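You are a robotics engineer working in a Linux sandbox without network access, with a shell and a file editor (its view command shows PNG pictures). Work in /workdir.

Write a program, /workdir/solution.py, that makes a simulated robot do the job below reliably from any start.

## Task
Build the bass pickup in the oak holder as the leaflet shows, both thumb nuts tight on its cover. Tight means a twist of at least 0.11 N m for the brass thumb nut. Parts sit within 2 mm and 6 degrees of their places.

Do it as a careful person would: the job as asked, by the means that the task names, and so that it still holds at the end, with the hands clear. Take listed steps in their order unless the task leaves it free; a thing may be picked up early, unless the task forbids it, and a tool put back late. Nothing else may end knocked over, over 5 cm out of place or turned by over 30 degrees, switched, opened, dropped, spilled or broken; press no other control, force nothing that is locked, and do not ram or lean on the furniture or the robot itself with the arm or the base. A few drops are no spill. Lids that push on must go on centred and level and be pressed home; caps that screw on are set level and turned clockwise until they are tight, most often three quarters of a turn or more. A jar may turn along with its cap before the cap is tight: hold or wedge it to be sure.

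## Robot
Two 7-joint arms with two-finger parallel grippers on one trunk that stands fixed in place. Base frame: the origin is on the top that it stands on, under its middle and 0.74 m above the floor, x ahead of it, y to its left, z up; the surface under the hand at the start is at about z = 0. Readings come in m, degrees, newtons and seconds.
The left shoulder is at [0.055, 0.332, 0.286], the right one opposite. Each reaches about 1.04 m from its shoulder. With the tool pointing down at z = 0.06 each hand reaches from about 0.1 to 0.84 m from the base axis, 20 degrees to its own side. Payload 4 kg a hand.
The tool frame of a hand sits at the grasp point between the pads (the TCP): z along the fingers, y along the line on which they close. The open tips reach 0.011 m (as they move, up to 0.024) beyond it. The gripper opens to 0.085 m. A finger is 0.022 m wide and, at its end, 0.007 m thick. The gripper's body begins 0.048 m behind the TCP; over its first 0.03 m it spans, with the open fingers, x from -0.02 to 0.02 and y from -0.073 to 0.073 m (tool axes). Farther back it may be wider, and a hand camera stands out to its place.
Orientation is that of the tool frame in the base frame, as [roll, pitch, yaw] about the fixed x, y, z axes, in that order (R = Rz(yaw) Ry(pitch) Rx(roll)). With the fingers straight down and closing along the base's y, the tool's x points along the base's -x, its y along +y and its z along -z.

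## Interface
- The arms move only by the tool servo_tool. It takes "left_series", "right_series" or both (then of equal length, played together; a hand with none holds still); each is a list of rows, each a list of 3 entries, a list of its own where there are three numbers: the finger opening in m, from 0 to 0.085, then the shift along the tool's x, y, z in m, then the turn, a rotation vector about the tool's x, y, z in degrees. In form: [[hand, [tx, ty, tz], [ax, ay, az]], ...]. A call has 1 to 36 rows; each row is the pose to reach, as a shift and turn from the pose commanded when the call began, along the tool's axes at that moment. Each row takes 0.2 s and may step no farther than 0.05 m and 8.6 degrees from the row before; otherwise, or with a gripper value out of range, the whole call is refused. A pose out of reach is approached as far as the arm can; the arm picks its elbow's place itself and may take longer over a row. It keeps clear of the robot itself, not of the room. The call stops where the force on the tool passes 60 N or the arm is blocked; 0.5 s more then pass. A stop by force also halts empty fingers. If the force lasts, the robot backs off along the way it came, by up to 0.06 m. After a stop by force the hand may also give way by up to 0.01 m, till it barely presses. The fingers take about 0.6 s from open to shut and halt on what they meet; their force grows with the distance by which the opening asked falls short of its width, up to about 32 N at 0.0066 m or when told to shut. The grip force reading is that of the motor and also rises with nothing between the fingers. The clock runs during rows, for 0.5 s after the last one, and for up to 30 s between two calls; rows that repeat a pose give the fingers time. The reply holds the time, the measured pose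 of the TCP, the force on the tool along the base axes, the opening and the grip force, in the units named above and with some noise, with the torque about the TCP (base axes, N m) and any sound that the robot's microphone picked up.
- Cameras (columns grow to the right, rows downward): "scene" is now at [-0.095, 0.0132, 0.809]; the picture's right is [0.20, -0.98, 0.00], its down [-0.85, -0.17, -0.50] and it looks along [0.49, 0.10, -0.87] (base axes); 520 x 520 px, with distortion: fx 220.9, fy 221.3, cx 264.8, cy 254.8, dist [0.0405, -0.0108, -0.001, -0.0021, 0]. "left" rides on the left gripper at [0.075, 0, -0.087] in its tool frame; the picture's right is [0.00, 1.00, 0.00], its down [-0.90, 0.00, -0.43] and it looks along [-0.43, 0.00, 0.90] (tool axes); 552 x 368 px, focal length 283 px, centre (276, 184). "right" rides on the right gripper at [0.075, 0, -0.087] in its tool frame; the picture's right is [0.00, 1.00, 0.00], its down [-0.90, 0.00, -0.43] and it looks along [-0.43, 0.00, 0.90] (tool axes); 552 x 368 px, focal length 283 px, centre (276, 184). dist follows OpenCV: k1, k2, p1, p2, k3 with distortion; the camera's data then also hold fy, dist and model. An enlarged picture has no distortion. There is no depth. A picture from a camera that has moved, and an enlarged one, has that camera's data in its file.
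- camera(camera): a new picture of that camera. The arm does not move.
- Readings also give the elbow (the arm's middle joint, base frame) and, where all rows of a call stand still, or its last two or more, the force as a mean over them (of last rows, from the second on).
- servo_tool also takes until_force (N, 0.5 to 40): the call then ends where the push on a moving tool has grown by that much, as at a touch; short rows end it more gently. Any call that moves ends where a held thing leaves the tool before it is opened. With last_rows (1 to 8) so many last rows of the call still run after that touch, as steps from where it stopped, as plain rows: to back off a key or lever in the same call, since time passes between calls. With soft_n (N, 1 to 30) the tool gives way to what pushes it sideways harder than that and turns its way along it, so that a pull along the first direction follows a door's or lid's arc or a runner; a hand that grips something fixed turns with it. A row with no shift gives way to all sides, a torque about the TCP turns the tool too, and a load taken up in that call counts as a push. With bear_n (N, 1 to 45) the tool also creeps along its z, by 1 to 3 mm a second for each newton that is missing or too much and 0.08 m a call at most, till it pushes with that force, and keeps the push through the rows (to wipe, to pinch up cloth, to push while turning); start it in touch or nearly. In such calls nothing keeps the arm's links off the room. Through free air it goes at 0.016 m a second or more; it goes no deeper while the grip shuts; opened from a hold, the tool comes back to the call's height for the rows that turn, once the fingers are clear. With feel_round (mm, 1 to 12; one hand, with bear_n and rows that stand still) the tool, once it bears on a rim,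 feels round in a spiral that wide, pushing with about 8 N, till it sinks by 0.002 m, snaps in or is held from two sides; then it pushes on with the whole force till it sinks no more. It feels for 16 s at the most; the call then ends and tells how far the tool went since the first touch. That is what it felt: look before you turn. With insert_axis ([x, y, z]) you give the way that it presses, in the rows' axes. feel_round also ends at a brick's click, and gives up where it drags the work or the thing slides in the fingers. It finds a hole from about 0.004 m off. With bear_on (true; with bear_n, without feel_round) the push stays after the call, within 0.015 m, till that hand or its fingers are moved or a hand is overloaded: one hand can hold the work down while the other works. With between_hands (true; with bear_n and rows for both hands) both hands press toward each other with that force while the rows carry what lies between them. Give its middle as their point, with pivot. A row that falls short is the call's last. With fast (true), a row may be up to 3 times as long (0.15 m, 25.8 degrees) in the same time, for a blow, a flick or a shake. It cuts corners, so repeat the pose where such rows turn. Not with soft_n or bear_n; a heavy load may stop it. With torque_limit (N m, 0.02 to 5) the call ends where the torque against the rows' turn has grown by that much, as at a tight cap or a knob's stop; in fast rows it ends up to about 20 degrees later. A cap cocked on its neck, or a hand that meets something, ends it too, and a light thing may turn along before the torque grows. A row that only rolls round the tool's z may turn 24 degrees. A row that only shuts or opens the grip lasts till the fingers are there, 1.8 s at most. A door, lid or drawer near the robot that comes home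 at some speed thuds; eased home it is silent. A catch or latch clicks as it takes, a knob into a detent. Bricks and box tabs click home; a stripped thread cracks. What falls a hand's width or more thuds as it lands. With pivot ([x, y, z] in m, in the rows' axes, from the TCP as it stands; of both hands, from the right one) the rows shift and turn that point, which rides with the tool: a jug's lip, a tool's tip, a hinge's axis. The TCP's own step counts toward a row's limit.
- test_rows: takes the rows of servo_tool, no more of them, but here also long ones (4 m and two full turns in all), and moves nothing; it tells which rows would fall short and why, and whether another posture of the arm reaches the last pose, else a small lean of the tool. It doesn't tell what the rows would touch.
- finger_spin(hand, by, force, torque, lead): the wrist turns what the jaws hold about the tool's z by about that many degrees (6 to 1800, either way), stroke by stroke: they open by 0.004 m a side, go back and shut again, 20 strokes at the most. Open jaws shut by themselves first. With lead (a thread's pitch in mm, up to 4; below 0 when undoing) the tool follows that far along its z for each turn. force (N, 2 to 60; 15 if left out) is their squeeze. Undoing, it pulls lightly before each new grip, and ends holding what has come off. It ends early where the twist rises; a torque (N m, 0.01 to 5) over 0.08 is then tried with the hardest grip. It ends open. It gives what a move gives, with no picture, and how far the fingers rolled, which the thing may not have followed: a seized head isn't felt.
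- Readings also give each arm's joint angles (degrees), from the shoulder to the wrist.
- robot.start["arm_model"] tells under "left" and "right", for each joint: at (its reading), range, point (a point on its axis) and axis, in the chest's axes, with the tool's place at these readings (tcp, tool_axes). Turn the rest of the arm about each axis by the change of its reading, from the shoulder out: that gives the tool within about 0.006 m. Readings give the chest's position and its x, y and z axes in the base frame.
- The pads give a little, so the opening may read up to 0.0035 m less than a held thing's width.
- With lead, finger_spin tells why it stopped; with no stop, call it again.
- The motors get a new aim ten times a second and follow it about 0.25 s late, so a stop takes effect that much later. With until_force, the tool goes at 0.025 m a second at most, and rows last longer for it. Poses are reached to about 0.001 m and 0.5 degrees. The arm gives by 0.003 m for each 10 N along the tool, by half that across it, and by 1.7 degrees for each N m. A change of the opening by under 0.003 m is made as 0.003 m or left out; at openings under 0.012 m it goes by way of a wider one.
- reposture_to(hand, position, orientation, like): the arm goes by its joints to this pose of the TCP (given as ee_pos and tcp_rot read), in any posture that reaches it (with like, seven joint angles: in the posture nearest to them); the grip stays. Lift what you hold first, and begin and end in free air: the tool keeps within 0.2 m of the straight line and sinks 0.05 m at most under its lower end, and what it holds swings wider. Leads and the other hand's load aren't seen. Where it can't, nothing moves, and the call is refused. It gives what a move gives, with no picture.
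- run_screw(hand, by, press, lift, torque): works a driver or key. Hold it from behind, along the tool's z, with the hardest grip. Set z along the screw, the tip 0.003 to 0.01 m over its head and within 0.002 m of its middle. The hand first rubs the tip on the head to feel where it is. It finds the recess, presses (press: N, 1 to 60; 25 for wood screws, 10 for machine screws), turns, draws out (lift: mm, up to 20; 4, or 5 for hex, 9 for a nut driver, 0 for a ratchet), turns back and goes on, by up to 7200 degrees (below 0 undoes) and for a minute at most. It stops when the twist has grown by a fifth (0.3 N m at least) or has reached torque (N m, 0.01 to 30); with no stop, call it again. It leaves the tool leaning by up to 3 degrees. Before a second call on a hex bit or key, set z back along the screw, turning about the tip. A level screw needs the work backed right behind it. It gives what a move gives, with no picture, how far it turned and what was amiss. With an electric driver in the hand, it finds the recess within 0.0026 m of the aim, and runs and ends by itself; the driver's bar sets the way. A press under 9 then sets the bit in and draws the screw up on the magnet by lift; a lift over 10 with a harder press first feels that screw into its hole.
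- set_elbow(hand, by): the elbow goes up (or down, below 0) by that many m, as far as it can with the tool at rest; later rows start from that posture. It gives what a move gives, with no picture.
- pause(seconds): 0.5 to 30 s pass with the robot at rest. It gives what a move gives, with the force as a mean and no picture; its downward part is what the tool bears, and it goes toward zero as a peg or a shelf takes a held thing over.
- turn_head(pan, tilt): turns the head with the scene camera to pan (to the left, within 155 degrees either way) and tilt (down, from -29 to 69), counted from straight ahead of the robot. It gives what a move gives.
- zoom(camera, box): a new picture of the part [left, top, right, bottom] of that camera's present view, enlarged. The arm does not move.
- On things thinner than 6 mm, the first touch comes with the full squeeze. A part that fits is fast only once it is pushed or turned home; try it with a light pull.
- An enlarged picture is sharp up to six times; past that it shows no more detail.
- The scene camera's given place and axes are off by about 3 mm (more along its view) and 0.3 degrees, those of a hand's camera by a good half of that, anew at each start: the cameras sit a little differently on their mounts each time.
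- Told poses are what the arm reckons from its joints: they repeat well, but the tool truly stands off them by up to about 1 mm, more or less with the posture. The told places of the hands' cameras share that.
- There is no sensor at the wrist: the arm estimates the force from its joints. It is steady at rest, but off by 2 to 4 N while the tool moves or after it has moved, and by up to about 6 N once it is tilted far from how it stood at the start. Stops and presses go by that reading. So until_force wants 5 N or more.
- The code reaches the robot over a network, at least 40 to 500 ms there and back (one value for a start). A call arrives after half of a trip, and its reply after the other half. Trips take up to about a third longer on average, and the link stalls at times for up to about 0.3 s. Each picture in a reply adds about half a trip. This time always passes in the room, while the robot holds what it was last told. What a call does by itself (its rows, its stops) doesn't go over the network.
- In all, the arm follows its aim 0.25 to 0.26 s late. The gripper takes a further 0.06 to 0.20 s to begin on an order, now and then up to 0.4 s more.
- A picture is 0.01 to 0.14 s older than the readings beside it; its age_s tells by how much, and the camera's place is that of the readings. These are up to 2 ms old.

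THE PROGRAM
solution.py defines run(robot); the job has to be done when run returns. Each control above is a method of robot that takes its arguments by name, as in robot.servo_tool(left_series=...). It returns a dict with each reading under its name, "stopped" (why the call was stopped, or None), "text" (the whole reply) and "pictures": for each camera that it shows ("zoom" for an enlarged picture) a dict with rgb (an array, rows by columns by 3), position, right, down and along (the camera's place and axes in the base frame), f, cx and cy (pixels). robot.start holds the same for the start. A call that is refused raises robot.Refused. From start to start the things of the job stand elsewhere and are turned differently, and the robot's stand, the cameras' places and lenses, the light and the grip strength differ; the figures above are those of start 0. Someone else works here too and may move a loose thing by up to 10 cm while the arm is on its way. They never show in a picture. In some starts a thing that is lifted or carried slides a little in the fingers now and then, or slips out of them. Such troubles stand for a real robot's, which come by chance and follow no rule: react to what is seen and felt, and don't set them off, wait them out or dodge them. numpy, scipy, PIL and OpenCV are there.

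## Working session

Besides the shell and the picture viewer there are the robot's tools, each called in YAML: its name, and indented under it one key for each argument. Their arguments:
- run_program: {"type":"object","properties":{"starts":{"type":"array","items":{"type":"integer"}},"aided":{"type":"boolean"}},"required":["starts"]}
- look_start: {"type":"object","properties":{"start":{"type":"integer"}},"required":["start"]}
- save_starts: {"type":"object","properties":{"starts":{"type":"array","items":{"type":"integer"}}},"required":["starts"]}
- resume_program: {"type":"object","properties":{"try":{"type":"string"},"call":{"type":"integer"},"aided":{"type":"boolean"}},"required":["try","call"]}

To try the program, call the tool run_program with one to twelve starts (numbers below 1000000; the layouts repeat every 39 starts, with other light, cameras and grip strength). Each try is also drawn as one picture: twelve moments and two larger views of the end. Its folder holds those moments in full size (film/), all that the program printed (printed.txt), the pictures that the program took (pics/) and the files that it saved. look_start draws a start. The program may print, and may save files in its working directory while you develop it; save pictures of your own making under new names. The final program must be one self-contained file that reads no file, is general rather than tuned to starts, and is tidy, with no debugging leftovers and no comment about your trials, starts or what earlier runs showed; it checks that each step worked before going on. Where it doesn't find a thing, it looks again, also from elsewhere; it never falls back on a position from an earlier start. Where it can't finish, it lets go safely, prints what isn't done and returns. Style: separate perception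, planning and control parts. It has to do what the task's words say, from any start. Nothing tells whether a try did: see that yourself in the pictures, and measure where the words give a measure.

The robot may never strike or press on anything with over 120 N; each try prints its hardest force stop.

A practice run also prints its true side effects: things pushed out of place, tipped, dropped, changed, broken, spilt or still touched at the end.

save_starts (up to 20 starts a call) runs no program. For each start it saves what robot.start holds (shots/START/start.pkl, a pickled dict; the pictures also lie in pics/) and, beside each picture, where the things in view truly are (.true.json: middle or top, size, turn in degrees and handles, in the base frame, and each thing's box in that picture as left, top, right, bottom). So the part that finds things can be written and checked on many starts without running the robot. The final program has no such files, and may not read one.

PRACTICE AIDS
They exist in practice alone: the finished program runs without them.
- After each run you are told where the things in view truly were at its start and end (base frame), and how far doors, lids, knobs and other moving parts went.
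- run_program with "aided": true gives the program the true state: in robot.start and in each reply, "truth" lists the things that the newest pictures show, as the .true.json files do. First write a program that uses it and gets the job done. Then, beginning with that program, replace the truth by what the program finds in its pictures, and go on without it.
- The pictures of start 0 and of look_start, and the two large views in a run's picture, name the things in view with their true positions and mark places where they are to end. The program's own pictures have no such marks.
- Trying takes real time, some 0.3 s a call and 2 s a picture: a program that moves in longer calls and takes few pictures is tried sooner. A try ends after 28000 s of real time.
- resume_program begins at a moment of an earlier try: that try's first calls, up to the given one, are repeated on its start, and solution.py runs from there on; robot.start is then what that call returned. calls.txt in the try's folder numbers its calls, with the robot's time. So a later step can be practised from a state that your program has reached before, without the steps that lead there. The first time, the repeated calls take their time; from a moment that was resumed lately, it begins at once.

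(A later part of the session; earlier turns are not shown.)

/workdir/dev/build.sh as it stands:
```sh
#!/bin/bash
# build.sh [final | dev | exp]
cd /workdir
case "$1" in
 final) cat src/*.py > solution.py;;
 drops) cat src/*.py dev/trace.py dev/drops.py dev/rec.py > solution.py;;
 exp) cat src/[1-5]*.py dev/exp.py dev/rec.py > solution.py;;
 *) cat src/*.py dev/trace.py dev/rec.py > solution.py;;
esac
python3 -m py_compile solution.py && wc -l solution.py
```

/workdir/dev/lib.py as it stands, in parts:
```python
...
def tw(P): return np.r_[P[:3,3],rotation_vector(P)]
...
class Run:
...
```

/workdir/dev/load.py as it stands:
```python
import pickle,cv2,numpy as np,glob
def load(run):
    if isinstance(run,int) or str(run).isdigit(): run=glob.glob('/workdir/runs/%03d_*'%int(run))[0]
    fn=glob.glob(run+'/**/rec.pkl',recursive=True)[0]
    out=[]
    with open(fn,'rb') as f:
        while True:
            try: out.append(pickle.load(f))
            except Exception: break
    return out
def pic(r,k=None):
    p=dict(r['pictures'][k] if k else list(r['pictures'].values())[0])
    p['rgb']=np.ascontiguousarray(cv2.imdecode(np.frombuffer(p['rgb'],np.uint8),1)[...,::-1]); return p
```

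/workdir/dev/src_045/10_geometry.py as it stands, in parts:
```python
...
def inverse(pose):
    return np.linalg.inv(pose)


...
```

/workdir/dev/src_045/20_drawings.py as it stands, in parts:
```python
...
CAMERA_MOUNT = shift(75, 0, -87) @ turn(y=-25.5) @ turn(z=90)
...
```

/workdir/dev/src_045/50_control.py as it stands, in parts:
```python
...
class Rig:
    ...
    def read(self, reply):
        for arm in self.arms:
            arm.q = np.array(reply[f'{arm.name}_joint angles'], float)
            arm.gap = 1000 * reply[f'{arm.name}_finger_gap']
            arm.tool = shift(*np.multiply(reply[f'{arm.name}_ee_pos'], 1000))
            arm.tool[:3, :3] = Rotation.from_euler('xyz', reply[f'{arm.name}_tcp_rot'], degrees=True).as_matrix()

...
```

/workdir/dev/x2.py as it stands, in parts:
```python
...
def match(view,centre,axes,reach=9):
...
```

```bash
cd /workdir; ls runs/045_start109 runs/045_start109/pics | head -20; ls runs/045_start109/pics | wc -l; sed -n 1,6p runs/045_start109/calls.txt | cut -c1-250; cat dev/trace.py | head -70; cat dev/rec.py; cat dev/lib.py
```

```text
runs/045_start109:
calls.txt
film
film.png
pics
printed.txt
solution.py

runs/045_start109/pics:
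000_left.json
000_left.png
000_right.json
000_right.png
000_scene.json
000_scene.png
004_zoom.json
004_zoom.png
010_zoom.json
010_zoom.png
011_zoom.json
186
1 8.2 s reposture_to
2 9.4 s servo_tool
3 9.8 s zoom
4 14.4 s reposture_to
5 18.8 s reposture_to
6 20.1 s servo_tool


# ---- development trace (not part of the final program) ----
_LOG = open('log.txt', 'w')
_T0 = [0]
def _log(*a):
    import time
    print('%4d %5.1f' % (REC.n, time.process_time()), *a, file=_LOG, flush=True)
def _tw(P): return np.r_[P[:3, 3], rotation_vector(P)].round(1).tolist()
def _d(x):
    if isinstance(x, Thing): return '%s@%s h%.0f up%.2f s%.2f' % (x.shape.name, x.middle.round(1).tolist(), heading(x.pose), x.pose[2, 2], x.support)
    if isinstance(x, Move): return 'Move(%s %s tilt%.0f yaw%.0f gap%.0f c%.1f%s)' % (x.arm and x.arm.name, x.tool[:3, 3].round(1).tolist(), np.degrees(np.arcsin(x.tool[2, 0])), heading(x.tool), x.gap, x.cost, '' if x.stroke is None else ' stroke %s' % x.stroke[:2].round())
    if isinstance(x, (Seat, Shape, Arm)): return x.name
    if isinstance(x, (list, tuple)): return '[' + ', '.join(_d(y) for y in x[:3]) + ']'
    if isinstance(x, np.ndarray): return str(_tw(x) if x.shape == (4, 4) else x.round(1).tolist()) if x.size <= 16 else ''
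    if isinstance(x, View): return 'view'
    return '%.2f' % x if isinstance(x, float) else str(x)
def _wrap(cls, name, after=None, before=None):
    fn = getattr(cls, name)
    def w(self, *a, **k):
        state = before(self, *a) if before else None
        try: r = fn(self, *a, **k)
        except Setback as e:
            if name == 'attempt': _log('!! SETBACK', a[0].name, e); _SB.append('%d %s' % (REC.n, e))
            raise
        _log(name, after(self, r, state, *a) if after else _d(a) + ' -> ' + _d(r))
        return r
    setattr(cls, name, w)
_SB = []
def _snap(self, *a):
    b = self.bench
    REC.note('state', seat=a[0].name, blob=_dump(self))
def _dump(job):
    b = job.bench
    return dict(frame=b.frame, seats=[s.pose for s in b.seats], block=b.pole_block.pose, leaflet=b.leaflet.pose, cells=b.cells, doubt=b.doubt,
                loose=[(t.shape.name, t.pose, t.support) for t in b.loose], arm=job.arm.name, tight=[s.name for s in job.tight],
                arms={a.name: (a.camera, a.asked_gap, a.aim, a.held and (a.held.shape.name, a.held.pose)) for a in job.rig.arms})
_wrap(Job, 'attempt', lambda s, r, st, seat: '== ' + seat.name + (' done' if seat.pose is not None else ' open'), _snap)
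_wrap(Job, 'survey', lambda s, r, st: str(_tw(s.bench.frame)) + ' leaflet %.2f block %.2f ' % (s.bench.leaflet.support, s.bench.pole_block.support) + str({k.name: sum(t.shape is k for t in s.bench.loose) for k in KIT}))
_wrap(Planner, 'fetching', lambda s, r, st, *a: _d(r))
_wrap(Planner, 'setting_down', lambda s, r, st, *a: _d(r))
_wrap(Job, 'drag'); _wrap(Job, 'look_at'); _wrap(Job, 'bring')
_wrap(Rig, 'lower', lambda s, r, st, arm, goal: '%.1f err %s z %.1f' % (r, (arm.tool - goal)[:2, 3].round(1), arm.tool[2, 3]))
_wrap(Job, 'insert', lambda s, r, st, seat, m: '%s %s' % (seat.name, r))
_wrap(Rig, 'spin', lambda s, r, st, arm, *a: '%s %s %s' % (r[:60], arm.tool[:3, 3].round(1), arm.q.round()))
_wrap(Planner, 'screwing', lambda s, r, st, *a: _d(r) + str(r and r.q.round()))
_wrap(Bench, 'register', lambda s, r, st, *a: 's%.2f d=%s' % (_LAST[0], _tw(inverse(st) @ s.frame)), lambda s, *a: s.frame)
_wrap(Bench, 'remeasure', lambda s, r, st, v, seat: '%s off=%s' % (seat.name, _tw(inverse(seat.host.pose @ seat.place) @ seat.pose) if seat.host else ''))
_wrap(Bench, 'observe', lambda s, r, st, v: 'gone %s new %s' % ([_d(t) for t in st if t not in s.loose], [_d(t) for t in s.loose if t not in st]), lambda s, v: list(s.loose))
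_wrap(Bench, 'inspect', lambda s, r, st, v, seat: '%s %s s%.2f' % (r[1], _tw(inverse(s.target(seat)) @ r[0].pose), r[0].support))
_LAST = [None, None]
_fit = fit
def fit(view, shape, *a, **k):
    r = _fit(view, shape, *a, **k)
    import sys
    f = sys._getframe(1)
    if f.f_code.co_name == 'inspect': _LAST[1] = '%s s%.2f' % (_tw(inverse(f.f_locals['expected'].pose) @ r.pose), r.support)
    if f.f_code.co_name == 'register': _LAST[0] = r.support
    if f.f_code.co_name in ('inspect', 'register', 'measure_held'): REC.note('fit', by=f.f_code.co_name, camera=view.pose, shape=shape.name, pose=r.pose, support=r.support)
    return r
_mh = measure_held
def measure_held(view, tool, held):
    r = _mh(view, tool, held)
    _log('held', _tw(inverse(held.pose) @ r.pose), 's%.2f' % r.support)
    return r
_run0 = run
def run(robot):
    _run0(robot)
    print('setbacks: %d' % len(_SB))


# ---- development recorder (not part of the final program) ----
import pickle as _pk, time as _tm, traceback as _tb
import cv2 as _cv
class _Rec:
    def __init__(s, robot):
        s._r = robot; s.start = robot.start; s.Refused = robot.Refused; s.n = 0
        s.f = open('rec.pkl', 'wb'); s.t0 = _tm.time(); s._put('start', {}, robot.start)
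    def _put(s, name, kw, r):
        r = dict(r); pics = {}
        for k, p in r.get('pictures', {}).items():
            p = dict(p); p['rgb'] = _cv.imencode('.jpg', p['rgb'][..., ::-1], [1, 97, _cv.IMWRITE_JPEG_SAMPLING_FACTOR, _cv.IMWRITE_JPEG_SAMPLING_FACTOR_444])[1].tobytes(); pics[k] = p
        r['pictures'] = pics
        _pk.dump((s.n, name, kw, r, _tm.time() - s.t0), s.f); s.f.flush()
    def note(s, name, **kw):
        _pk.dump((s.n, 'note:' + name, kw, {'pictures': {}}, _tm.time() - s.t0), s.f); s.f.flush()
    def __getattr__(s, name):
        fn = getattr(s._r, name)
        def call(**kw):
            try:
                r = fn(**kw)
            except s.Refused as e:
                s.note('refused', call=name, why=str(e), kw=kw); raise
            s.n += 1; s._put(name, kw, r)
            return r
        return call
_run = run
def run(robot):
    global REC
    REC = _Rec(robot)
    try:
        _run(REC)
    except Exception:
        print(_tb.format_exc())
    print('real time', round(_tm.time() - REC.t0), 'cpu', round(_tm.process_time()))
import glob as _g,sys,pickle,time
sys.path.insert(0,'/workdir/dev')
from load import *
for _f in sorted(_g.glob('/workdir/'+__import__('os').environ.get('SRC','src')+'/*.py')): exec(compile(open(_f).read(),_f,'exec'))
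np.set_printoptions(precision=1,suppress=True,linewidth=170)
def arms(st):
    chest=shift(*np.multiply(st['chest position'],1000)); chest[:3,:3]=np.array(st['chest axes']).T
    return {h:Arm(h,st['arm_model'][h],chest) for h in('left','right')}
def tp(r,h):
    T=shift(*np.multiply(r[h+'_ee_pos'],1000));T[:3,:3]=Rotation.from_euler('xyz',r[h+'_tcp_rot'],degrees=True).as_matrix();return T
def draw(view,things,blockers=(),gain=.75,k=1,mask=True):
    im=np.clip((view.rgb/255.)**gain*255,0,255).astype('u1').copy()
    if mask: im[view.usable==0]=(im[view.usable==0]*[.75,.75,1]).astype('u1')
    im=cv2.resize(im,None,fx=k,fy=k,interpolation=cv2.INTER_CUBIC)
    for t in things:
        e=view.edges(t.shape,t.pose,blockers)
        for u in view.project(apply(t.pose,e[:,0]))*k:
            if abs(u).max()<5000: cv2.circle(im,tuple(((u-.5)*16).astype(int).tolist()),12,(0,255,0),-1,cv2.LINE_AA,4)
        u=view.project(t.middle)*k
        if abs(u).max()<5000: cv2.putText(im,'%s %.2f'%(t.shape.name[-5:],t.support),(int(u[0])+8,int(u[1])-8),0,.4,(255,255,0),1)
    return im
def sheet(fn,ims,cols):
    ims=list(ims);h=max(i.shape[0] for i in ims);w=max(i.shape[1] for i in ims)
    ims=[np.pad(i,((0,h-i.shape[0]),(0,w-i.shape[1]),(0,0))) for i in ims]
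    while len(ims)%cols: ims.append(ims[0]*0)
    cv2.imwrite(fn,np.vstack([np.hstack(ims[i:i+cols]) for i in range(0,len(ims),cols)])[...,::-1])
def tw(P): return np.r_[P[:3,3],rotation_vector(P)]
SH={s.name:s for s in list(KIT)+[HOLDER,POLE_BLOCK]}
class Run:
    def __init__(s,name):
        s.L=load(name if '/' in name else 'runs/'+name.replace('_','_start'));s.calls={n:(name,kw,r) for n,name,kw,r,t in s.L if not name.startswith('note')}
        s.states=[(n,kw) for n,name,kw,r,t in s.L if name=='note:state'];s.fits=[(n,kw) for n,name,kw,r,t in s.L if name=='note:fit']
        s.cam={h:a[0] for h,a in s.states[0][1]['blob']['arms'].items()} if s.states else {'left':CAMERA_MOUNT,'right':CAMERA_MOUNT}
    def reading(s,n):
        while 'left_ee_pos' not in s.calls[n][2]: n-=1
        return s.calls[n][2]
    def view(s,n,mask=True):
        name,kw,r=s.calls[n];p=pic(r);h=kw['camera'];A=arms(s.calls[0][2]);rd=s.reading(n)
        for k,a in A.items(): a.q=np.array(rd[k+'_joint angles']);a.gap=1000*rd[k+'_finger_gap'];a.tool=tp(rd,k)
        if h=='scene': v=View(p,camera_pose(p))
        else: A[h].tool=camera_pose(p)@inverse(CAMERA_MOUNT);v=View(p,A[h].tool@s.cam[h]);v.tool=A[h].tool;v.gap=A[h].gap
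        class R: arms=list(A.values())
        return Rig.masked(R,v) if mask else v
    def bench(s,n):
        b=[kw for m,kw in s.states if m<n][-1]['blob'];B=Bench(Thing(HOLDER,b['frame']));B.frame=b['frame']
        for seat,p in zip(B.seats,b['seats']): seat.pose=p
        B.pole_block.pose=b['block'];B.leaflet.pose=b['leaflet'];B.cells=b['cells'];B.doubt=b['doubt'].copy();B.loose=[Thing(SH[a],p,su) for a,p,su in b['loose']];return B
    def truth(s,n,name=''):
        return [(t['name'],np.round(np.array(t['centre'])*1000,1).tolist(),t.get('turn'),t.get('tilt')) for t in s.calls[n][2].get('truth',[]) if name in t['name']]
def crop(im,uv,k=2,w=276,h=184):
    x,y=int(np.clip(uv[0]-w/2,0,im.shape[1]-w)),int(np.clip(uv[1]-h/2,0,im.shape[0]-h));return im[y:y+h,x:x+w]
```

View /workdir/runs/045_start109/film.png

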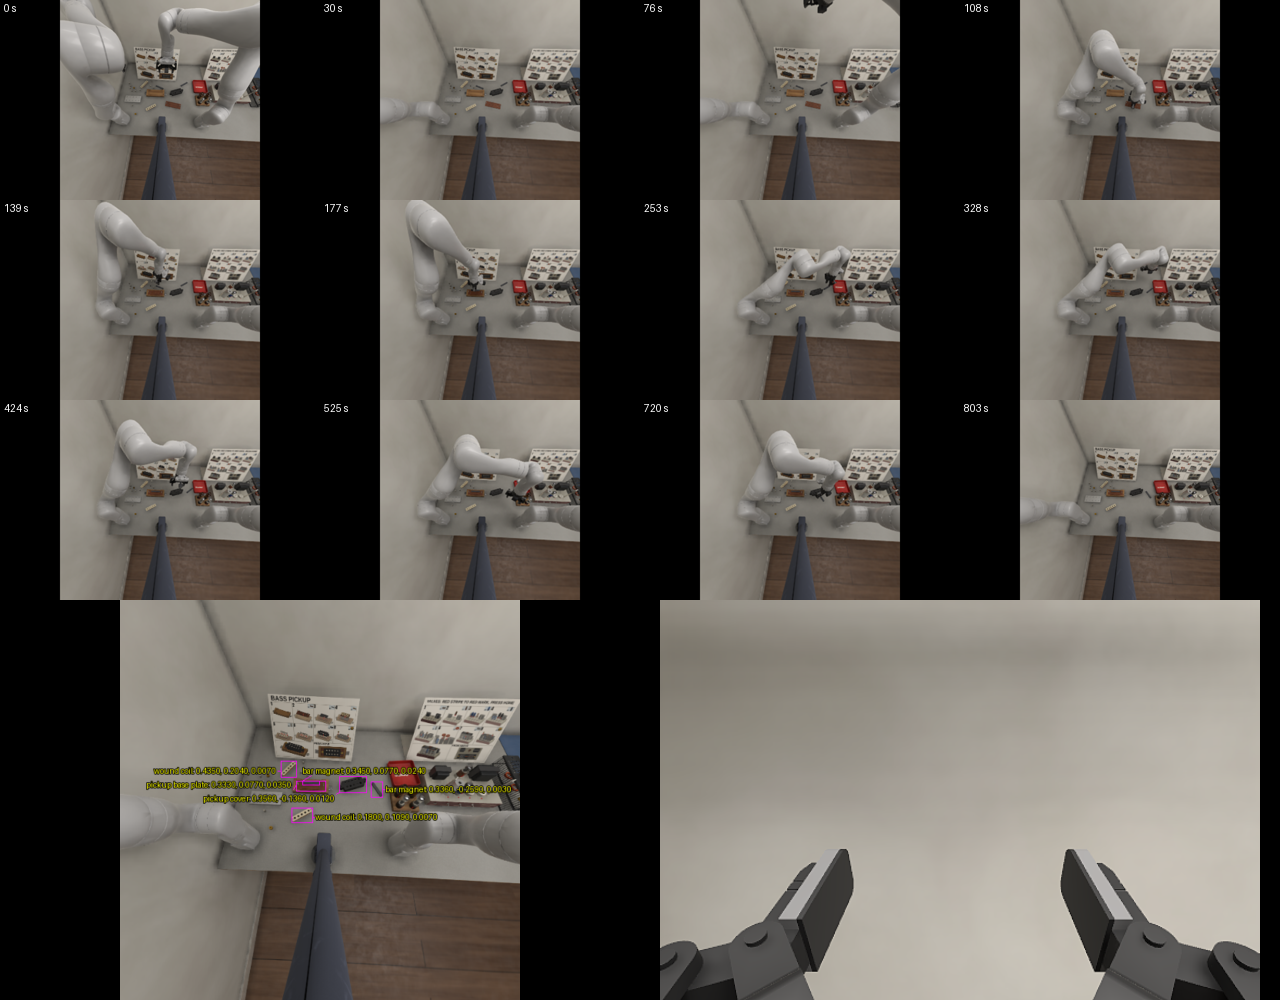

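```bash
cd /workdir; dev/build.sh dev; cat dev/lg.sh; cat dev/seen.py
```

```text
2412 solution.py
#!/bin/bash
# lg.sh run from to
awk -v a=$2 -v b=$3 '$1>=a && $1<=b' /workdir/runs/${1/_/_start}/log.txt | sed 's/\([0-9]\) *[0-9]*\.[0-9] /\1 /; s/, /,/g' | grep -v "gone \[\] new \[\]" | cut -c1-${4:-170}
exec(open('/workdir/dev/lib.py').read())
# seen.py scale run:call,call ...  : replays observe on those pictures and draws the loose things afterwards, truth in red
ims=[];k=float(sys.argv[1])
for a in sys.argv[2:]:
    r,ns=a.split(':');R=Run(r)
    for n in map(int,ns.split(',')):
        B=R.bench(max(n,R.states[0][0]+1));v=R.view(n);m=v.usable.copy();b4=list(B.loose);B.observe(v);v.usable=m
        im=draw(v,[t for t in B.loose if v.shows(t.middle[None])[0]],k=k,gain=.6);cv2.putText(im,f'{r}:{n}',(5,15),0,.5,(255,0,0),1);ims.append(im)
        for t in R.calls[n][2].get('truth',[]): cv2.circle(im,tuple((v.project(np.array(t['centre'])*1000)*k).clip(-999,9999).astype(int).tolist()),3,(255,0,0),-1)
        print(r,n,'gone',[(t.shape.name,t.middle.round().tolist()) for t in b4 if t not in B.loose],'new',[(t.shape.name,t.middle.round().tolist(),round(t.lean),round(float(t.support),2)) for t in B.loose if t not in b4])
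sheet('pics/s0.png',ims,3 if k<1.3 else 2)
```

run_program:
  starts: [109,106]

```text
start 109: the program ran to its end; ended at 1786 s after 618 calls; force stops 0; side effects: none; picture: runs/046_start109/film.png
truly, at the start (base frame, m): pickup base plate middle [0.215, -0.101, 0.019], turned -101.0 degrees; bar magnet middle [0.411, 0.04, 0.003], turned 66.0 degrees; wound coil middle [0.435, 0.204, 0.007], turned 146.0 degrees; bar magnet middle [0.461, -0.224, 0.003], turned 124.0 degrees; wound coil middle [0.18, 0.109, 0.007], turned -57.0 degrees; steel pole middle [0.362, 0.238, 0.01], turned -166.0 degrees; steel pole middle [0.348, 0.32, 0.01], turned -112.0 degrees; steel pole middle [0.44, 0.364, 0.01], turned -97.0 degrees; steel pole middle [0.416, 0.134, 0.01], turned 7.0 degrees; steel pole middle [0.479, 0.129, 0.01], turned -128.0 degrees; steel pole middle [0.347, 0.284, 0.01], turned 140.0 degrees; steel pole middle [0.38, 0.344, 0.01], turned -136.0 degrees; steel pole middle [0.398, 0.1, 0.01], turned -23.0 degrees; steel pole middle [0.409, 0.343, 0.01], turned -16.0 degrees; pickup cover middle [0.355, -0.137, 0.012], turned 110.0 degrees; brass thumb nut middle [0.388, 0.306, 0.006], turned -155.0 degrees
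truly, at the end (base frame, m): pickup base plate middle [0.334, 0.078, 0.035], turned -90.0 degrees; bar magnet middle [0.347, 0.078, 0.024], turned 90.0 degrees; wound coil middle [0.322, 0.077, 0.035], turned 91.0 degrees; wound coil middle [0.347, 0.078, 0.035], turned -90.0 degrees; steel pole middle [0.346, 0.096, 0.037], turned 177.0 degrees; steel pole middle [0.323, 0.041, 0.037], turned -123.0 degrees; steel pole middle [0.322, 0.095, 0.037], turned -123.0 degrees; steel pole middle [0.347, 0.06, 0.037], turned -10.0 degrees; steel pole middle [0.347, 0.078, 0.037], turned -76.0 degrees; steel pole middle [0.346, 0.114, 0.037], turned 125.0 degrees; steel pole middle [0.323, 0.059, 0.037], turned 148.0 degrees; steel pole middle [0.347, 0.042, 0.037], turned 34.0 degrees; steel pole middle [0.322, 0.113, 0.037], turned 79.0 degrees; steel pole middle [0.322, 0.077, 0.037], turned -49.0 degrees; pickup cover middle [0.335, 0.077, 0.033], turned 90.0 degrees; brass thumb nut middle [0.335, 0.014, 0.051], turned 36.0 degrees
The pickup is built and both thumb nuts are tight.
setbacks: 11
real time 904 cpu 199

start 106: the program ran to its end; ended at 1374 s after 498 calls; force stops 0; side effects: none; picture: runs/046_start106/film.png
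truly, at the start (base frame, m): pickup base plate middle [0.191, -0.21, 0.019], turned 173.0 degrees; bar magnet middle [0.455, 0.019, 0.003], turned 134.0 degrees; wound coil middle [0.373, 0.274, 0.007], turned 4.0 degrees; bar magnet middle [0.431, -0.069, 0.003], turned 147.0 degrees; wound coil middle [0.443, 0.368, 0.007], turned -180.0 degrees; steel pole middle [0.414, 0.078, 0.01], turned 53.0 degrees; steel pole middle [0.234, 0.135, 0.01], turned -12.0 degrees; steel pole middle [0.524, 0.338, 0.01], turned 91.0 degrees; steel pole middle [0.263, 0.017, 0.01], turned -15.0 degrees; steel pole middle [0.422, 0.325, 0.01], turned 109.0 degrees; steel pole middle [0.462, 0.232, 0.01], turned -38.0 degrees; steel pole middle [0.48, 0.082, 0.01], turned -121.0 degrees; steel pole middle [0.396, 0.205, 0.01], turned -137.0 degrees; pickup cover middle [0.339, -0.137, 0.012], turned -84.0 degrees; brass thumb nut middle [0.413, -0.175, 0.006], turned 10.0 degrees; pickup leaflet middle [0.619, 0.065, 0.133], turned -90.0 degrees
truly, at the end (base frame, m): pickup base plate middle [0.334, 0.077, 0.035], turned -90.0 degrees; bar magnet middle [0.346, 0.077, 0.024], turned 90.0 degrees; wound coil middle [0.322, 0.077, 0.035], turned -90.0 degrees; bar magnet middle [0.322, 0.077, 0.024], turned 90.0 degrees; wound coil middle [0.346, 0.077, 0.035], turned 90.0 degrees; steel pole middle [0.347, 0.04, 0.037], turned 123.0 degrees; steel pole middle [0.347, 0.076, 0.037], turned -10.0 degrees; steel pole middle [0.323, 0.077, 0.037], turned 92.0 degrees; steel pole middle [0.347, 0.058, 0.037], turned -2.0 degrees; steel pole middle [0.323, 0.058, 0.037], turned 101.0 degrees; steel pole middle [0.323, 0.04, 0.037], turned -57.0 degrees; steel pole middle [0.347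, 0.113, 0.037], turned -146.0 degrees; steel pole middle [0.323, 0.095, 0.037], turned -34.0 degrees; steel pole middle [0.323, 0.113, 0.037], turned 159.0 degrees; steel pole middle [0.347, 0.094, 0.037], turned -146.0 degrees; pickup cover middle [0.334, 0.076, 0.033], turned -91.0 degrees
The pickup is built and both thumb nuts are tight.
setbacks: 2
real time 720 cpu 105
```

```bash
cd /workdir; grep SETBACK runs/046_start109/log.txt | cut -c1-140; grep SETBACK runs/046_start106/log.txt | cut -c1-140; dev/lg.sh 046_109 60 150 210
```

```text
  36  42.3 !! SETBACK base plate the fingers did not get hold of the base plate
  64  49.6 !! SETBACK far magnet the fingers did not get hold of the magnet
  74  54.3 !! SETBACK far magnet the fingers did not get hold of the magnet
  84  59.4 !! SETBACK far magnet the fingers did not get hold of the magnet
  94  66.1 !! SETBACK far magnet the fingers did not get hold of the magnet
 104  72.3 !! SETBACK far magnet the fingers did not get hold of the magnet
 140  89.9 !! SETBACK near magnet no magnet is to be found
 166 108.5 !! SETBACK near magnet no magnet is to be found
 193 130.0 !! SETBACK near magnet the fingers did not get hold of the magnet
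 428 179.8 !! SETBACK near pole 5 the pole has gone from its place
 432 185.0 !! SETBACK near pole 5 the pole has gone from its place
  70  45.7 !! SETBACK near magnet the fingers did not get hold of the magnet
 342  98.8 !! SETBACK right thumb nut the thumb nut has slipped out of the fingers
  60 lower -0.5 err [0.1 0.3] z 26.9
  64 !! SETBACK far magnet the fingers did not get hold of the magnet
  66 look_at [[408.8,40.7,3.4],210] -> view
  66 observe gone [] new ['magnet@[393.6,47.6,3.3] h68 up1.00 s0.58']
  66 attempt == far magnet open
  66 fetching [magnet@[460.5,-225.3,3.3] h124 up1.00 s0.93,Move(left [460.5,-225.3,27.3] tilt0 yaw-56 gap31 c3.8)]
  68 fetching [magnet@[459.3,-223.3,3.2] h124 up1.00 s0.84,Move(left [459.3,-223.3,27.3] tilt0 yaw-56 gap31 c2.3)]
  70 lower -0.2 err [-0.1 -0. ] z 27.1
  74 !! SETBACK far magnet the fingers did not get hold of the magnet
  76 look_at [[459.3,-223.3,3.2],210] -> view
  76 observe gone [] new ['magnet@[440.8,-236.9,3.3] h124 up1.00 s0.58']
  76 attempt == far magnet open
  76 fetching [magnet@[440.8,-236.9,3.3] h124 up1.00 s0.58,Move(left [436.3,-230.3,27.3] tilt0 yaw-56 gap31 c4.4)]
  78 fetching [magnet@[437.8,-239.0,3.3] h125 up1.00 s0.70,Move(left [433.2,-232.4,27.3] tilt0 yaw-55 gap31 c4.5)]
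  80 lower -0.4 err [-0.3 -0.2] z 26.9
  84 !! SETBACK far magnet the fingers did not get hold of the magnet
  86 look_at [[437.8,-239.0,3.3],210] -> view
  86 observe gone [] new ['magnet@[417.9,-254.2,3.2] h124 up1.00 s0.71']
  86 attempt == far magnet open
  86 fetching [magnet@[417.9,-254.2,3.2] h124 up1.00 s0.71,Move(left [409.0,-240.8,27.3] tilt0 yaw-56 gap31 c4.5)]
  88 fetching [magnet@[418.1,-254.3,3.3] h124 up1.00 s0.81,Move(left [409.2,-241.0,27.3] tilt0 yaw-56 gap31 c4.4)]
  90 lower -1.0 err [-0.7 -0. ] z 26.3
  94 !! SETBACK far magnet the fingers did not get hold of the magnet
  96 look_at [[418.1,-254.3,3.3],210] -> view
  96 observe gone [] new ['magnet@[401.2,-266.3,3.2] h123 up1.00 s0.55']
  96 attempt == far magnet open
  96 fetching [magnet@[401.2,-266.3,3.2] h123 up1.00 s0.55,Move(left [396.8,-259.6,27.2] tilt0 yaw-57 gap31 c4.1)]
  98 fetching [magnet@[398.8,-268.0,3.1] h123 up1.00 s0.64,Move(left [394.5,-261.2,27.2] tilt0 yaw-57 gap31 c4.2)]
 100 lower -0.1 err [0. 0.] z 27.1
 104 !! SETBACK far magnet the fingers did not get hold of the magnet
 106 look_at [[398.8,-268.0,3.1],210] -> view
 106 attempt == far magnet open
 106 fetching [magnet@[393.6,47.6,3.3] h68 up1.00 s0.58,Move(left [402.5,69.9,27.4] tilt0 yaw68 gap24 c5.6)]
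 108 fetching [magnet@[393.3,46.9,3.3] h68 up1.00 s0.71,Move(left [402.2,69.2,27.3] tilt0 yaw68 gap24 c4.4)]
 110 lower -0.2 err [-0.1  0.2] z 27.1
 112 attempt == far magnet open
 114 held [0.0,-0.0,-0.4,0.0,0.1,0.2] s0.86
 114 register s0.78 d=[-0.5,-0.1,0.3,0.0,0.0,0.1]
 114 remeasure base plate off=[-0.7,0.5,0.0,0.0,-0.0,0.1]
 114 bring [far magnet] -> Move(left [343.3,101.3,49.0] tilt0 yaw90 gap19 c0.0)
 116 lower -0.3 err [0.4 0.1] z 72.7
 117 held [-0.1,0.0,-0.0,0.0,-0.1,-0.0] s0.89
 117 register s0.71 d=[0.1,-0.3,-0.1,0.0,-0.0,-0.1]
 117 remeasure base plate off=[-0.7,0.5,0.0,0.0,-0.0,0.1]
 119 lower 0.2 err [ 0.5 -0.4] z 48.2
 119 insert far magnet True
 120 attempt == far magnet open
 124 register s0.66 d=[0.6,0.5,-0.1,0.1,-0.0,0.1]
 124 inspect True [0.1,0.5,-0.1,-0.2,0.0,-0.1] s0.97
 124 remeasure far magnet off=[0.1,0.5,-0.0,-0.0,0.0,-0.1]
 124 attempt == far magnet done
 126 look_at [[513.2,-124.6,8.0]] -> view
 128 look_at [[273.2,-103.8,8.0]] -> view
 131 look_at [[134.8,376.6,8.0]] -> view
 134 look_at [[53.6,-3.1,8.0]] -> view
 136 look_at [[474.1,175.5,8.0]] -> view
 138 look_at [[112.8,-223.3,8.0]] -> view
 140 look_at [[572.7,-264.8,8.0]] -> view
 140 !! SETBACK near magnet no magnet is to be found
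 142 register s0.70 d=[-0.1,0.2,-0.1,-0.0,0.0,-0.1]
 142 inspect False [0.7,0.2,15.4,-0.4,-0.2,-0.1] s0.00
 144 register s0.64 d=[0.1,-0.0,-0.3,-0.0,0.0,0.1]
 144 inspect False [0.7,0.9,16.4,-0.2,-2.4,-1.5] s0.00
 146 look_at [[319.2,77.9,21.1],210] -> view
 146 attempt == near magnet open
 148 look_at [[453.8,75.6,8.0]] -> view
```

```bash
cd /workdir; export OMP_NUM_THREADS=1 OPENBLAS_NUM_THREADS=1; dev/lg.sh 046_109 25 60 210; dev/lg.sh 046_109 180 210 200 | grep -v "look_at\|inspect\|register\|remeas"; cat > /tmp/a.py <<'E'
exec(open('/workdir/dev/lib.py').read())
R=Run('046_109')
for n in list(range(31,37))+list(range(59,65))+list(range(69,73))+list(range(79,83))+list(range(109,113)):
    name,kw,r=R.calls[n]
    if 'left_ee_pos' in r:
        s=kw.get('left_series')
        print(n,name,s and (len(s),s[-1][0]),np.array(r['left_ee_pos'])*1000,r['left_tcp_rot'],'gap',r['left_finger_gap'],'F',r['left_gripper_force'],r['left_force'],r['stopped'],'t',r['time'])
print(R.calls[71][2]['text'][:700])
print(tw(inverse(CAMERA_MOUNT)@R.cam['left']))
E
python3 /tmp/a.py
```

```text
  28 fetching [base plate@[213.3,-98.8,18.8] h79 up1.00 s0.64,Move(left [213.3,-98.8,21.3] tilt0 yaw-101 gap68 c1.1)]
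  30 fetching [base plate@[213.5,-98.7,18.9] h79 up1.00 s0.72,Move(left [213.5,-98.7,21.4] tilt0 yaw-101 gap68 c0.8)]
  32 lower 0.8 err [0.4 1. ] z 22.2
  36 !! SETBACK base plate the fingers did not get hold of the base plate
  38 look_at [[213.5,-98.7,18.9],210] -> view
  38 observe gone [] new ['base plate@[201.8,-98.0,18.7] h79 up1.00 s0.62']
  38 attempt == base plate open
  38 fetching [base plate@[201.8,-98.0,18.7] h79 up1.00 s0.62,Move(left [201.8,-98.0,21.2] tilt0 yaw-101 gap68 c2.1)]
  40 fetching [base plate@[201.9,-98.3,18.9] h79 up1.00 s0.70,Move(left [201.9,-98.3,21.4] tilt0 yaw-101 gap68 c2.0)]
  42 lower -0.7 err [-0.  -0.1] z 20.7
  44 attempt == base plate open
  46 held [0.3,-0.0,-0.4,-0.0,0.4,-0.0] s0.60
  46 register s0.81 d=[2.3,2.0,-1.0,0.0,0.0,0.2]
  46 bring [base plate] -> Move(left [331.8,78.8,37.2] tilt0 yaw-90 gap56 c0.2)
  48 lower -0.4 err [0.2 0.1] z 45.6
  49 held [-0.1,-0.0,-0.2,-0.1,0.0,-0.0] s0.53
  49 register s0.93 d=[-0.4,-0.4,0.6,0.0,-0.1,0.0]
  51 lower 0.6 err [0.6 0. ] z 37.6
  51 insert base plate True
  52 attempt == base plate open
  56 register s0.77 d=[0.6,0.4,-0.2,-0.0,0.0,-0.1]
  56 inspect True [-0.7,0.2,-0.5,-0.0,0.0,0.1] s0.40
  56 remeasure base plate off=[-0.7,0.4,-0.0,0.0,0.0,0.2]
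  56 attempt == base plate done
  56 fetching [magnet@[411.5,39.5,3.3] h66 up1.00 s0.76,Move(left [411.5,39.5,27.3] tilt0 yaw-114 gap31 c1.2)]
  58 fetching [magnet@[408.8,40.7,3.4] h66 up1.00 s0.71,Move(left [408.8,40.7,27.4] tilt0 yaw-114 gap31 c0.6)]
  60 lower -0.5 err [0.1 0.3] z 26.9
 181 observe gone [] new ['pole@[193.8,293.6,9.5] h0 up1.00 s0.49']
 185 observe gone [] new ['magnet@[383.0,-277.6,3.3] h138 up1.00 s0.56']
 185 fetching [magnet@[383.0,-277.6,3.3] h138 up1.00 s0.56,Move(left [377.0,-272.2,27.3] tilt0 yaw138 gap31 c8.1)]
 187 fetching [magnet@[382.9,-278.8,2.5] h138 up1.00 s0.67,Move(left [377.0,-273.5,26.6] tilt0 yaw138 gap31 c8.1)]
 189 lower -0.3 err [-0.4 -0.2] z 26.3
 193 !! SETBACK near magnet the fingers did not get hold of the magnet
 195 observe gone [] new ['magnet@[374.0,-290.6,3.3] h141 up1.00 s0.60']
 195 attempt == near magnet open
 195 fetching [magnet@[374.0,-290.6,3.3] h141 up1.00 s0.60,Move(left [345.8,-268.0,26.9] tilt10 yaw-39 gap31 c15.0)]
 197 fetching [magnet@[373.8,-290.4,3.2] h141 up1.00 s0.59,Move(left [345.7,-267.6,26.9] tilt10 yaw-39 gap31 c13.9)]
 199 lower -0.4 err [0.2 0.6] z 26.5
 201 attempt == near magnet open
 203 held [1.0,-0.1,0.4,0.0,3.1,-0.2] s0.98
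 203 bring [near magnet] -> None
 203 setting_down Move(left [180.1,-43.0,26.5] tilt13 yaw30 gap27 c2.2)
 206 lower 2.8 err [0.3 0.2] z 27.3
 207 attempt == near magnet open
 209 fetching [magnet@[214.0,-23.5,3.5] h30 up1.00 s0.98,Move(left [214.0,-23.5,27.5] tilt0 yaw30 gap31 c1.2)]
31 servo_tool (1, np.float64(0.068)) [213.5 -97.7  95.4] [-179.8, 0.3, -101.0] gap 0.0684 F 0.0 [1.3, 0.9, 0.0] None t 88.4
32 servo_tool (19, np.float64(0.068)) [213.9 -97.7  22.2] [-179.8, 0.3, -101.0] gap 0.0684 F 0.0 [0.5, 1.6, 0.7] None t 93.0
33 servo_tool (2, 0.0) [ 214.8 -100.2   27.9] [180.0, -0.5, -101.2] gap 0.022 F 1.1 [0.5, 1.9, 0.9] stopped in row 2 (left hand): the held thing left the tool; the commanded pose is now the measured one t 94.5
34 servo_tool (2, 0.068) [ 214.3 -100.5   28.7] [-180.0, -0.3, -101.1] gap 0.0688 F 0.0 [0.8, 1.6, -0.6] None t 96.8
35 servo_tool (7, 0.068) [ 214.  -101.5   94.7] [-180.0, -0.3, -101.1] gap 0.0688 F 0.1 [1.6, 0.4, 0.3] None t 99.7
36 servo_tool (2, 0.085) [ 214.  -101.5   94.6] [-180.0, -0.3, -101.1] gap 0.0852 F 0.0 [1.7, 0.5, 0.2] None t 101.3
59 servo_tool (1, np.float64(0.031)) [408.5  40.9  98.8] [179.8, 0.0, -113.5] gap 0.0308 F 0.1 [2.0, 0.9, -0.6] None t 147.4
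60 servo_tool (18, np.float64(0.031)) [408.9  41.   26.9] [179.8, 0.1, -113.5] gap 0.0308 F 0.1 [1.6, 0.5, 0.4] None t 151.9
61 servo_tool (2, 0.0) [409.9  40.1  29.6] [179.9, 0.0, -113.5] gap 0.0 F 36.1 [0.5, 2.0, 6.1] None t 153.3
62 servo_tool (2, 0.031) [409.5  40.4  29.5] [179.7, 0.1, -113.5] gap 0.0308 F 0.1 [0.6, 1.4, 0.2] None t 155.3
63 servo_tool (7, 0.031) [408.8  40.6  95.2] [179.9, 0.0, -113.5] gap 0.0308 F 0.1 [1.8, 0.8, -0.6] None t 157.6
64 servo_tool (2, 0.085) [408.4  40.8  95. ] [179.9, 0.0, -113.5] gap 0.0852 F 0.1 [1.8, 1.0, -0.7] None t 159.4
69 servo_tool (1, np.float64(0.031)) [ 459.4 -222.9   99.4] [-179.9, 0.2, -56.2] gap 0.0308 F 0.0 [1.8, 1.4, 0.8] None t 172.3
70 servo_tool (19, np.float64(0.031)) [ 459.2 -223.3   27.1] [-179.9, 0.3, -56.2] gap 0.0308 F 0.1 [0.5, 0.9, 0.6] None t 177.0
71 servo_tool (2, 0.0) [ 459.4 -223.6   29.3] [180.0, 0.0, -56.2] gap 0.0 F 36.1 [0.3, 0.6, 3.0] None t 178.6
72 servo_tool (2, 0.031) [ 459.5 -224.1   28.8] [179.9, -0.1, -56.2] gap 0.0308 F 0.2 [0.5, 0.0, 3.2] None t 180.2
79 servo_tool (1, np.float64(0.031)) [ 432.9 -232.9  100.1] [-179.9, 0.0, -55.2] gap 0.0308 F 0.1 [0.1, 1.5, -1.1] None t 194.6
80 servo_tool (18, np.float64(0.031)) [ 432.9 -232.6   26.9] [-179.9, 0.1, -55.2] gap 0.0308 F 0.1 [1.2, 1.4, -0.5] None t 199.0
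81 servo_tool (2, 0.0) [ 433.5 -233.    29.3] [-179.9, 0.0, -55.2] gap 0.0 F 35.6 [1.7, 1.7, 1.9] None t 200.6
82 servo_tool (2, 0.031) [ 433.6 -232.5   28.9] [-180.0, 0.0, -55.2] gap 0.0308 F 0.0 [1.6, 2.1, 2.1] None t 202.5
109 servo_tool (1, np.float64(0.024)) [402.6  69.8  98.9] [-180.0, 0.2, 68.2] gap 0.0244 F 0.0 [0.6, 0.8, -0.1] None t 266.8
110 servo_tool (18, np.float64(0.024)) [402.1  69.4  27.1] [-180.0, 0.2, 68.2] gap 0.0244 F 0.0 [1.9, 0.9, 0.0] None t 271.2
111 servo_tool (2, 0.0) [402.4  69.4  27. ] [179.9, 0.2, 68.4] gap 0.0152 F 44.3 [3.2, 0.6, -0.5] None t 272.6
112 servo_tool (8, 0.0) [402.2  69.8  99.3] [180.0, 0.1, 68.4] gap 0.0152 F 44.5 [1.8, 0.8, -0.3] None t 275.0
time: 178.6
left_ee_pos: [0.4594, -0.2236, 0.0293]
left_tcp_rot: [180.0, 0.0, -56.2]
left_force: [0.3, 0.6, 3.0]
left_mean force: [0.34, 0.78, 2.39]
left_ft_torque: [0.01, 0.18, 0.03]
left_finger_gap: 0.0
left_gripper_force: 36.1
left_joint angles: [60.1, 67.6, 19.1, 43.8, -18.7, 70.7, 9.9]
left_elbow: [0.259, -0.0049, 0.444]
right_ee_pos: [0.4211, -0.3284, 1.01]
right_tcp_rot: [0.2, -71.8, 179.8]
right_force: [0.2, 0.9, -0.5]
right_mean force: [0.15, 0.94, -0.55]
right_ft_torque: [0.16, 0.32, 0.01]
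right_finger_gap: 0.0852
right_gripper_force: 0.0
right_joint angles: [-0.1, -20.1, 0.0, 62.4, -0.2, 29.5, 0.2]
right_elbow: [-0.085, -0.335, 0.681]
left joints allow a turn about the tool's z of
[-0.4  0.1 -1.   0.   0.  -0. ]
```

```bash
cd /workdir; export OMP_NUM_THREADS=1 OPENBLAS_NUM_THREADS=1; cat > dev/pops.py <<'E'
exec(open('/workdir/dev/lib.py').read())
import glob,re,os
rows=[]
for d in sorted(sum([glob.glob('runs/%s_start*'%k) for k in sys.argv[1:]],[])):
    if not os.path.exists(d+'/rec.pkl'): continue
    R=Run(d); last={}
    for l in open(d+'/log.txt'):
        m=re.match(r'\s*(\d+)\s+\S+ fetching \[(.*?)@\[(.*?)\].*Move\((\w+) .*tilt(\S+) yaw\S+ gap(\d+)',l)
        if m and 'stroke' not in l: last[int(m[1])]=m
    F={h:max(r.get(h+'_gripper_force',0) for _,_,r in R.calls.values()) for h in('left','right')}
    for n,m in last.items():
        if n+3 not in R.calls: continue
        h=m[4];name,kw,r=R.calls[n+3];s=kw.get(h+'_series')
        if name!='servo_tool' or not s or 'until_force' not in R.calls[n+2][1] or len(s)>2 or s[-1][0]>=int(m[6])/1000-.002: continue
        p=R.calls[n+2][2];d3=(np.array(r[h+'_ee_pos'])-p[h+'_ee_pos'])*1000
        rows.append((d[5:],n,h,m[2],float(m[5]),int(m[6]),p[h+'_ee_pos'][2]*1000,d3[2],r[h+'_finger_gap']*1000,r[h+'_gripper_force'],F[h],r[h+'_force'][2]-p[h+'_force'][2]))
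for nm in('magnet','base plate'):
    print(nm)
    for r in sorted([r for r in rows if r[3]==nm],key=lambda r:r[10]):
        if r[10]>39 or r[7]>0.6: print('  %s %d %s t%.0f g%d z%.1f rise %.1f gap %.1f F%.0f max%.0f dFz%.1f'%(r[0],r[1],r[2][0],*r[4:]))
    print(' n',sum(r[3]==nm for r in rows),'forces',np.percentile([r[10] for r in rows if r[3]==nm],[0,25,50,75,100]))
for nm in('coil','pole','cover','thumb nut'):
    print(nm,sum(r[3]==nm for r in rows),[(r[0],r[1],round(r[7],1),round(r[8]),round(r[10])) for r in rows if r[3]==nm and r[7]>1])
E
python3 dev/pops.py 035 040 043 046
```

```text
magnet
  043_start91 63 r t0 g31 z27.0 rise 1.3 gap 15.2 F21 max22 dFz0.2
  046_start106 64 l t0 g31 z26.7 rise 1.0 gap 0.0 F19 max22 dFz-1.4
  043_start94 82 r t0 g31 z27.2 rise 1.0 gap 15.0 F24 max25 dFz1.1
  043_start94 68 l t10 g22 z28.2 rise 1.2 gap 15.0 F24 max26 dFz1.3
  043_start97 64 l t0 g31 z27.0 rise 0.8 gap 14.9 F26 max27 dFz-0.4
  040_start79 50 l t0 g31 z27.0 rise 1.1 gap 14.8 F27 max28 dFz1.5
  040_start79 68 l t0 g31 z26.5 rise 1.5 gap 15.2 F28 max28 dFz1.7
  043_start103 68 l t0 g31 z26.8 rise 1.3 gap 14.7 F37 max38 dFz-0.1
  035_start44 49 l t0 g31 z27.2 rise 0.3 gap 14.8 F38 max39 dFz0.1
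  035_start44 67 l t0 g31 z27.2 rise 0.2 gap 14.8 F39 max39 dFz0.3
  040_start82 52 l t0 g31 z27.0 rise 0.1 gap 15.2 F41 max42 dFz-0.1
  040_start82 71 l t0 g31 z27.4 rise 0.1 gap 14.8 F40 max42 dFz-0.2
  035_start60 53 l t0 g31 z27.2 rise 0.1 gap 15.2 F41 max42 dFz0.3
  035_start60 75 l t0 g31 z27.1 rise 0.2 gap 14.8 F41 max42 dFz0.2
  043_start100 78 l t0 g31 z27.3 rise 0.3 gap 15.3 F41 max42 dFz0.5
  043_start100 96 l t0 g31 z27.1 rise -0.2 gap 14.8 F41 max42 dFz-0.2
  043_start101 49 r t0 g31 z26.9 rise 0.4 gap 15.3 F43 max44 dFz0.5
  043_start101 67 r t0 g31 z27.0 rise 0.0 gap 14.8 F43 max44 dFz0.0
  035_start75 79 r t0 g31 z27.6 rise 0.1 gap 14.8 F44 max44 dFz0.2
  035_start75 89 r t0 g31 z26.7 rise 1.2 gap 14.8 F44 max44 dFz0.9
  035_start75 99 r t0 g31 z27.4 rise 0.1 gap 14.8 F44 max44 dFz0.1
  035_start75 57 l t0 g31 z27.2 rise 0.0 gap 14.8 F44 max45 dFz0.3
  035_start72 103 r t0 g31 z26.7 rise 1.1 gap 14.8 F45 max45 dFz-0.7
  035_start72 68 l t0 g31 z27.6 rise -0.2 gap 14.8 F45 max46 dFz0.0
  035_start72 82 l t0 g31 z27.1 rise 0.1 gap 14.8 F45 max46 dFz0.2
  046_start109 58 l t0 g31 z26.9 rise 2.7 gap 0.0 F36 max46 dFz5.7
  046_start109 68 l t0 g31 z27.1 rise 2.2 gap 0.0 F36 max46 dFz2.4
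  046_start109 78 l t0 g31 z26.9 rise 2.4 gap 0.0 F36 max46 dFz2.4
  046_start109 88 l t0 g31 z26.3 rise 2.8 gap 0.0 F36 max46 dFz2.9
  046_start109 98 l t0 g31 z27.1 rise 2.2 gap 0.0 F36 max46 dFz2.6
  046_start109 108 l t0 g24 z27.1 rise -0.1 gap 15.2 F44 max46 dFz-0.5
  046_start109 187 l t0 g31 z26.3 rise 2.6 gap 0.0 F33 max46 dFz0.8
  046_start109 197 l t10 g31 z26.5 rise 0.0 gap 14.8 F45 max46 dFz0.4
  046_start109 211 l t0 g31 z27.3 rise 0.0 gap 14.8 F45 max46 dFz0.1
 n 111 forces [21.5 26.6 30.3 38.1 45.5]
base plate
  043_start93 29 l t0 g68 z21.8 rise 0.7 gap 52.4 F34 max35 dFz0.2
  035_start44 31 l t0 g68 z21.4 rise 0.5 gap 52.4 F38 max39 dFz-0.1
  040_start82 34 l t-20 g68 z24.0 rise 0.0 gap 52.4 F41 max42 dFz0.4
  035_start60 35 l t0 g68 z21.6 rise 0.4 gap 52.4 F41 max42 dFz0.0
  043_start100 50 l t-20 g64 z28.9 rise 0.0 gap 0.0 F30 max42 dFz0.0
  043_start100 60 l t0 g68 z21.6 rise 0.5 gap 52.4 F41 max42 dFz0.1
  043_start101 29 r t0 g68 z21.2 rise 0.5 gap 52.4 F43 max44 dFz-0.7
  035_start75 30 l t0 g68 z21.4 rise 0.4 gap 52.4 F43 max45 dFz0.2
  035_start75 39 l t0 g68 z21.9 rise 0.2 gap 52.4 F43 max45 dFz0.2
  035_start72 26 r t0 g68 z21.6 rise 0.3 gap 52.5 F44 max45 dFz0.0
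  035_start72 39 l t0 g68 z33.3 rise 0.3 gap 52.5 F45 max46 dFz0.1
  035_start72 50 l t0 g68 z21.6 rise 0.3 gap 52.5 F44 max46 dFz0.1
  046_start109 30 l t0 g68 z22.2 rise 5.7 gap 22.0 F1 max46 dFz0.2
  046_start109 40 l t0 g68 z20.7 rise 0.3 gap 52.4 F45 max46 dFz0.2
 n 44 forces [21.5 28.1 32.4 41.5 45.5]
coil 93 [('035_start70', 122, np.float64(1.4), 23, 38), ('043_start97', 125, np.float64(1.2), 23, 27), ('043_start98', 142, np.float64(1.8), 23, 26)]
pole 434 [('035_start49', 288, np.float64(1.0), 10, 22), ('035_start56', 180, np.float64(1.3), 9, 29), ('035_start71', 165, np.float64(1.0), 10, 27), ('035_start72', 191, np.float64(1.2), 10, 46), ('035_start73', 312, np.float64(1.3), 9, 28), ('040_start85', 152, np.float64(1.2), 10, 33), ('040_start89', 235, np.float64(1.3), 9, 29), ('043_start100', 160, np.float64(1.0), 10, 42), ('043_start101', 252, np.float64(1.5), 10, 44), ('043_start102', 284, np.float64(1.2), 9, 38), ('043_start102', 297, np.float64(1.1), 10, 38), ('043_start104', 295, np.float64(1.2), 9, 38), ('043_start96', 159, np.float64(1.0), 9, 23), ('046_start109', 436, np.float64(1.3), 9, 45)]
cover 35 [('043_start94', 387, np.float64(1.1), 52, 26)]
thumb nut 88 [('043_start91', 372, np.float64(1.1), 15, 22)]
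```

```bash
cd /workdir; cat > solution.py <<'E'
def run(robot):
    def go(gaps, dz=0):
        r = robot.servo_tool(left_series=[[g / 1000, [0, 0, dz / 1000], [0, 0, 0]] for g in gaps])
        return r
    def show(tag, r):
        print(tag, 'z %.1f gap %.1f F %.0f Fz %.1f t %.1f' % (r['left_ee_pos'][2] * 1000, r['left_finger_gap'] * 1000, r['left_gripper_force'], r['left_force'][2], r['time']), (r['stopped'] or '')[:30])
        return r['left_finger_gap'] > 0.012
    for tag, gaps, dz in (('B', [18, 0, 0], 0), ('B', [18, 0, 0], 0), ('B+.5', [18, 0, 0], -0.5), ('B+1', [18, 0, 0], -1), ('B+1.5', [18, 0, 0], -1.5), ('D-1.5', [0, 0], 1.5), ('D-1', [0, 0], 1), ('D-.5', [0, 0], .5), ('A', [0, 0], 0), ('A+.5', [0, 0], -.5)):
        if dz: go([31, 31], dz)
        if not show(tag, go(gaps)): return
        show('  open', go([31, 31]))
        if dz: go([31, 31], -dz)
E
```

```text
(no output)
```

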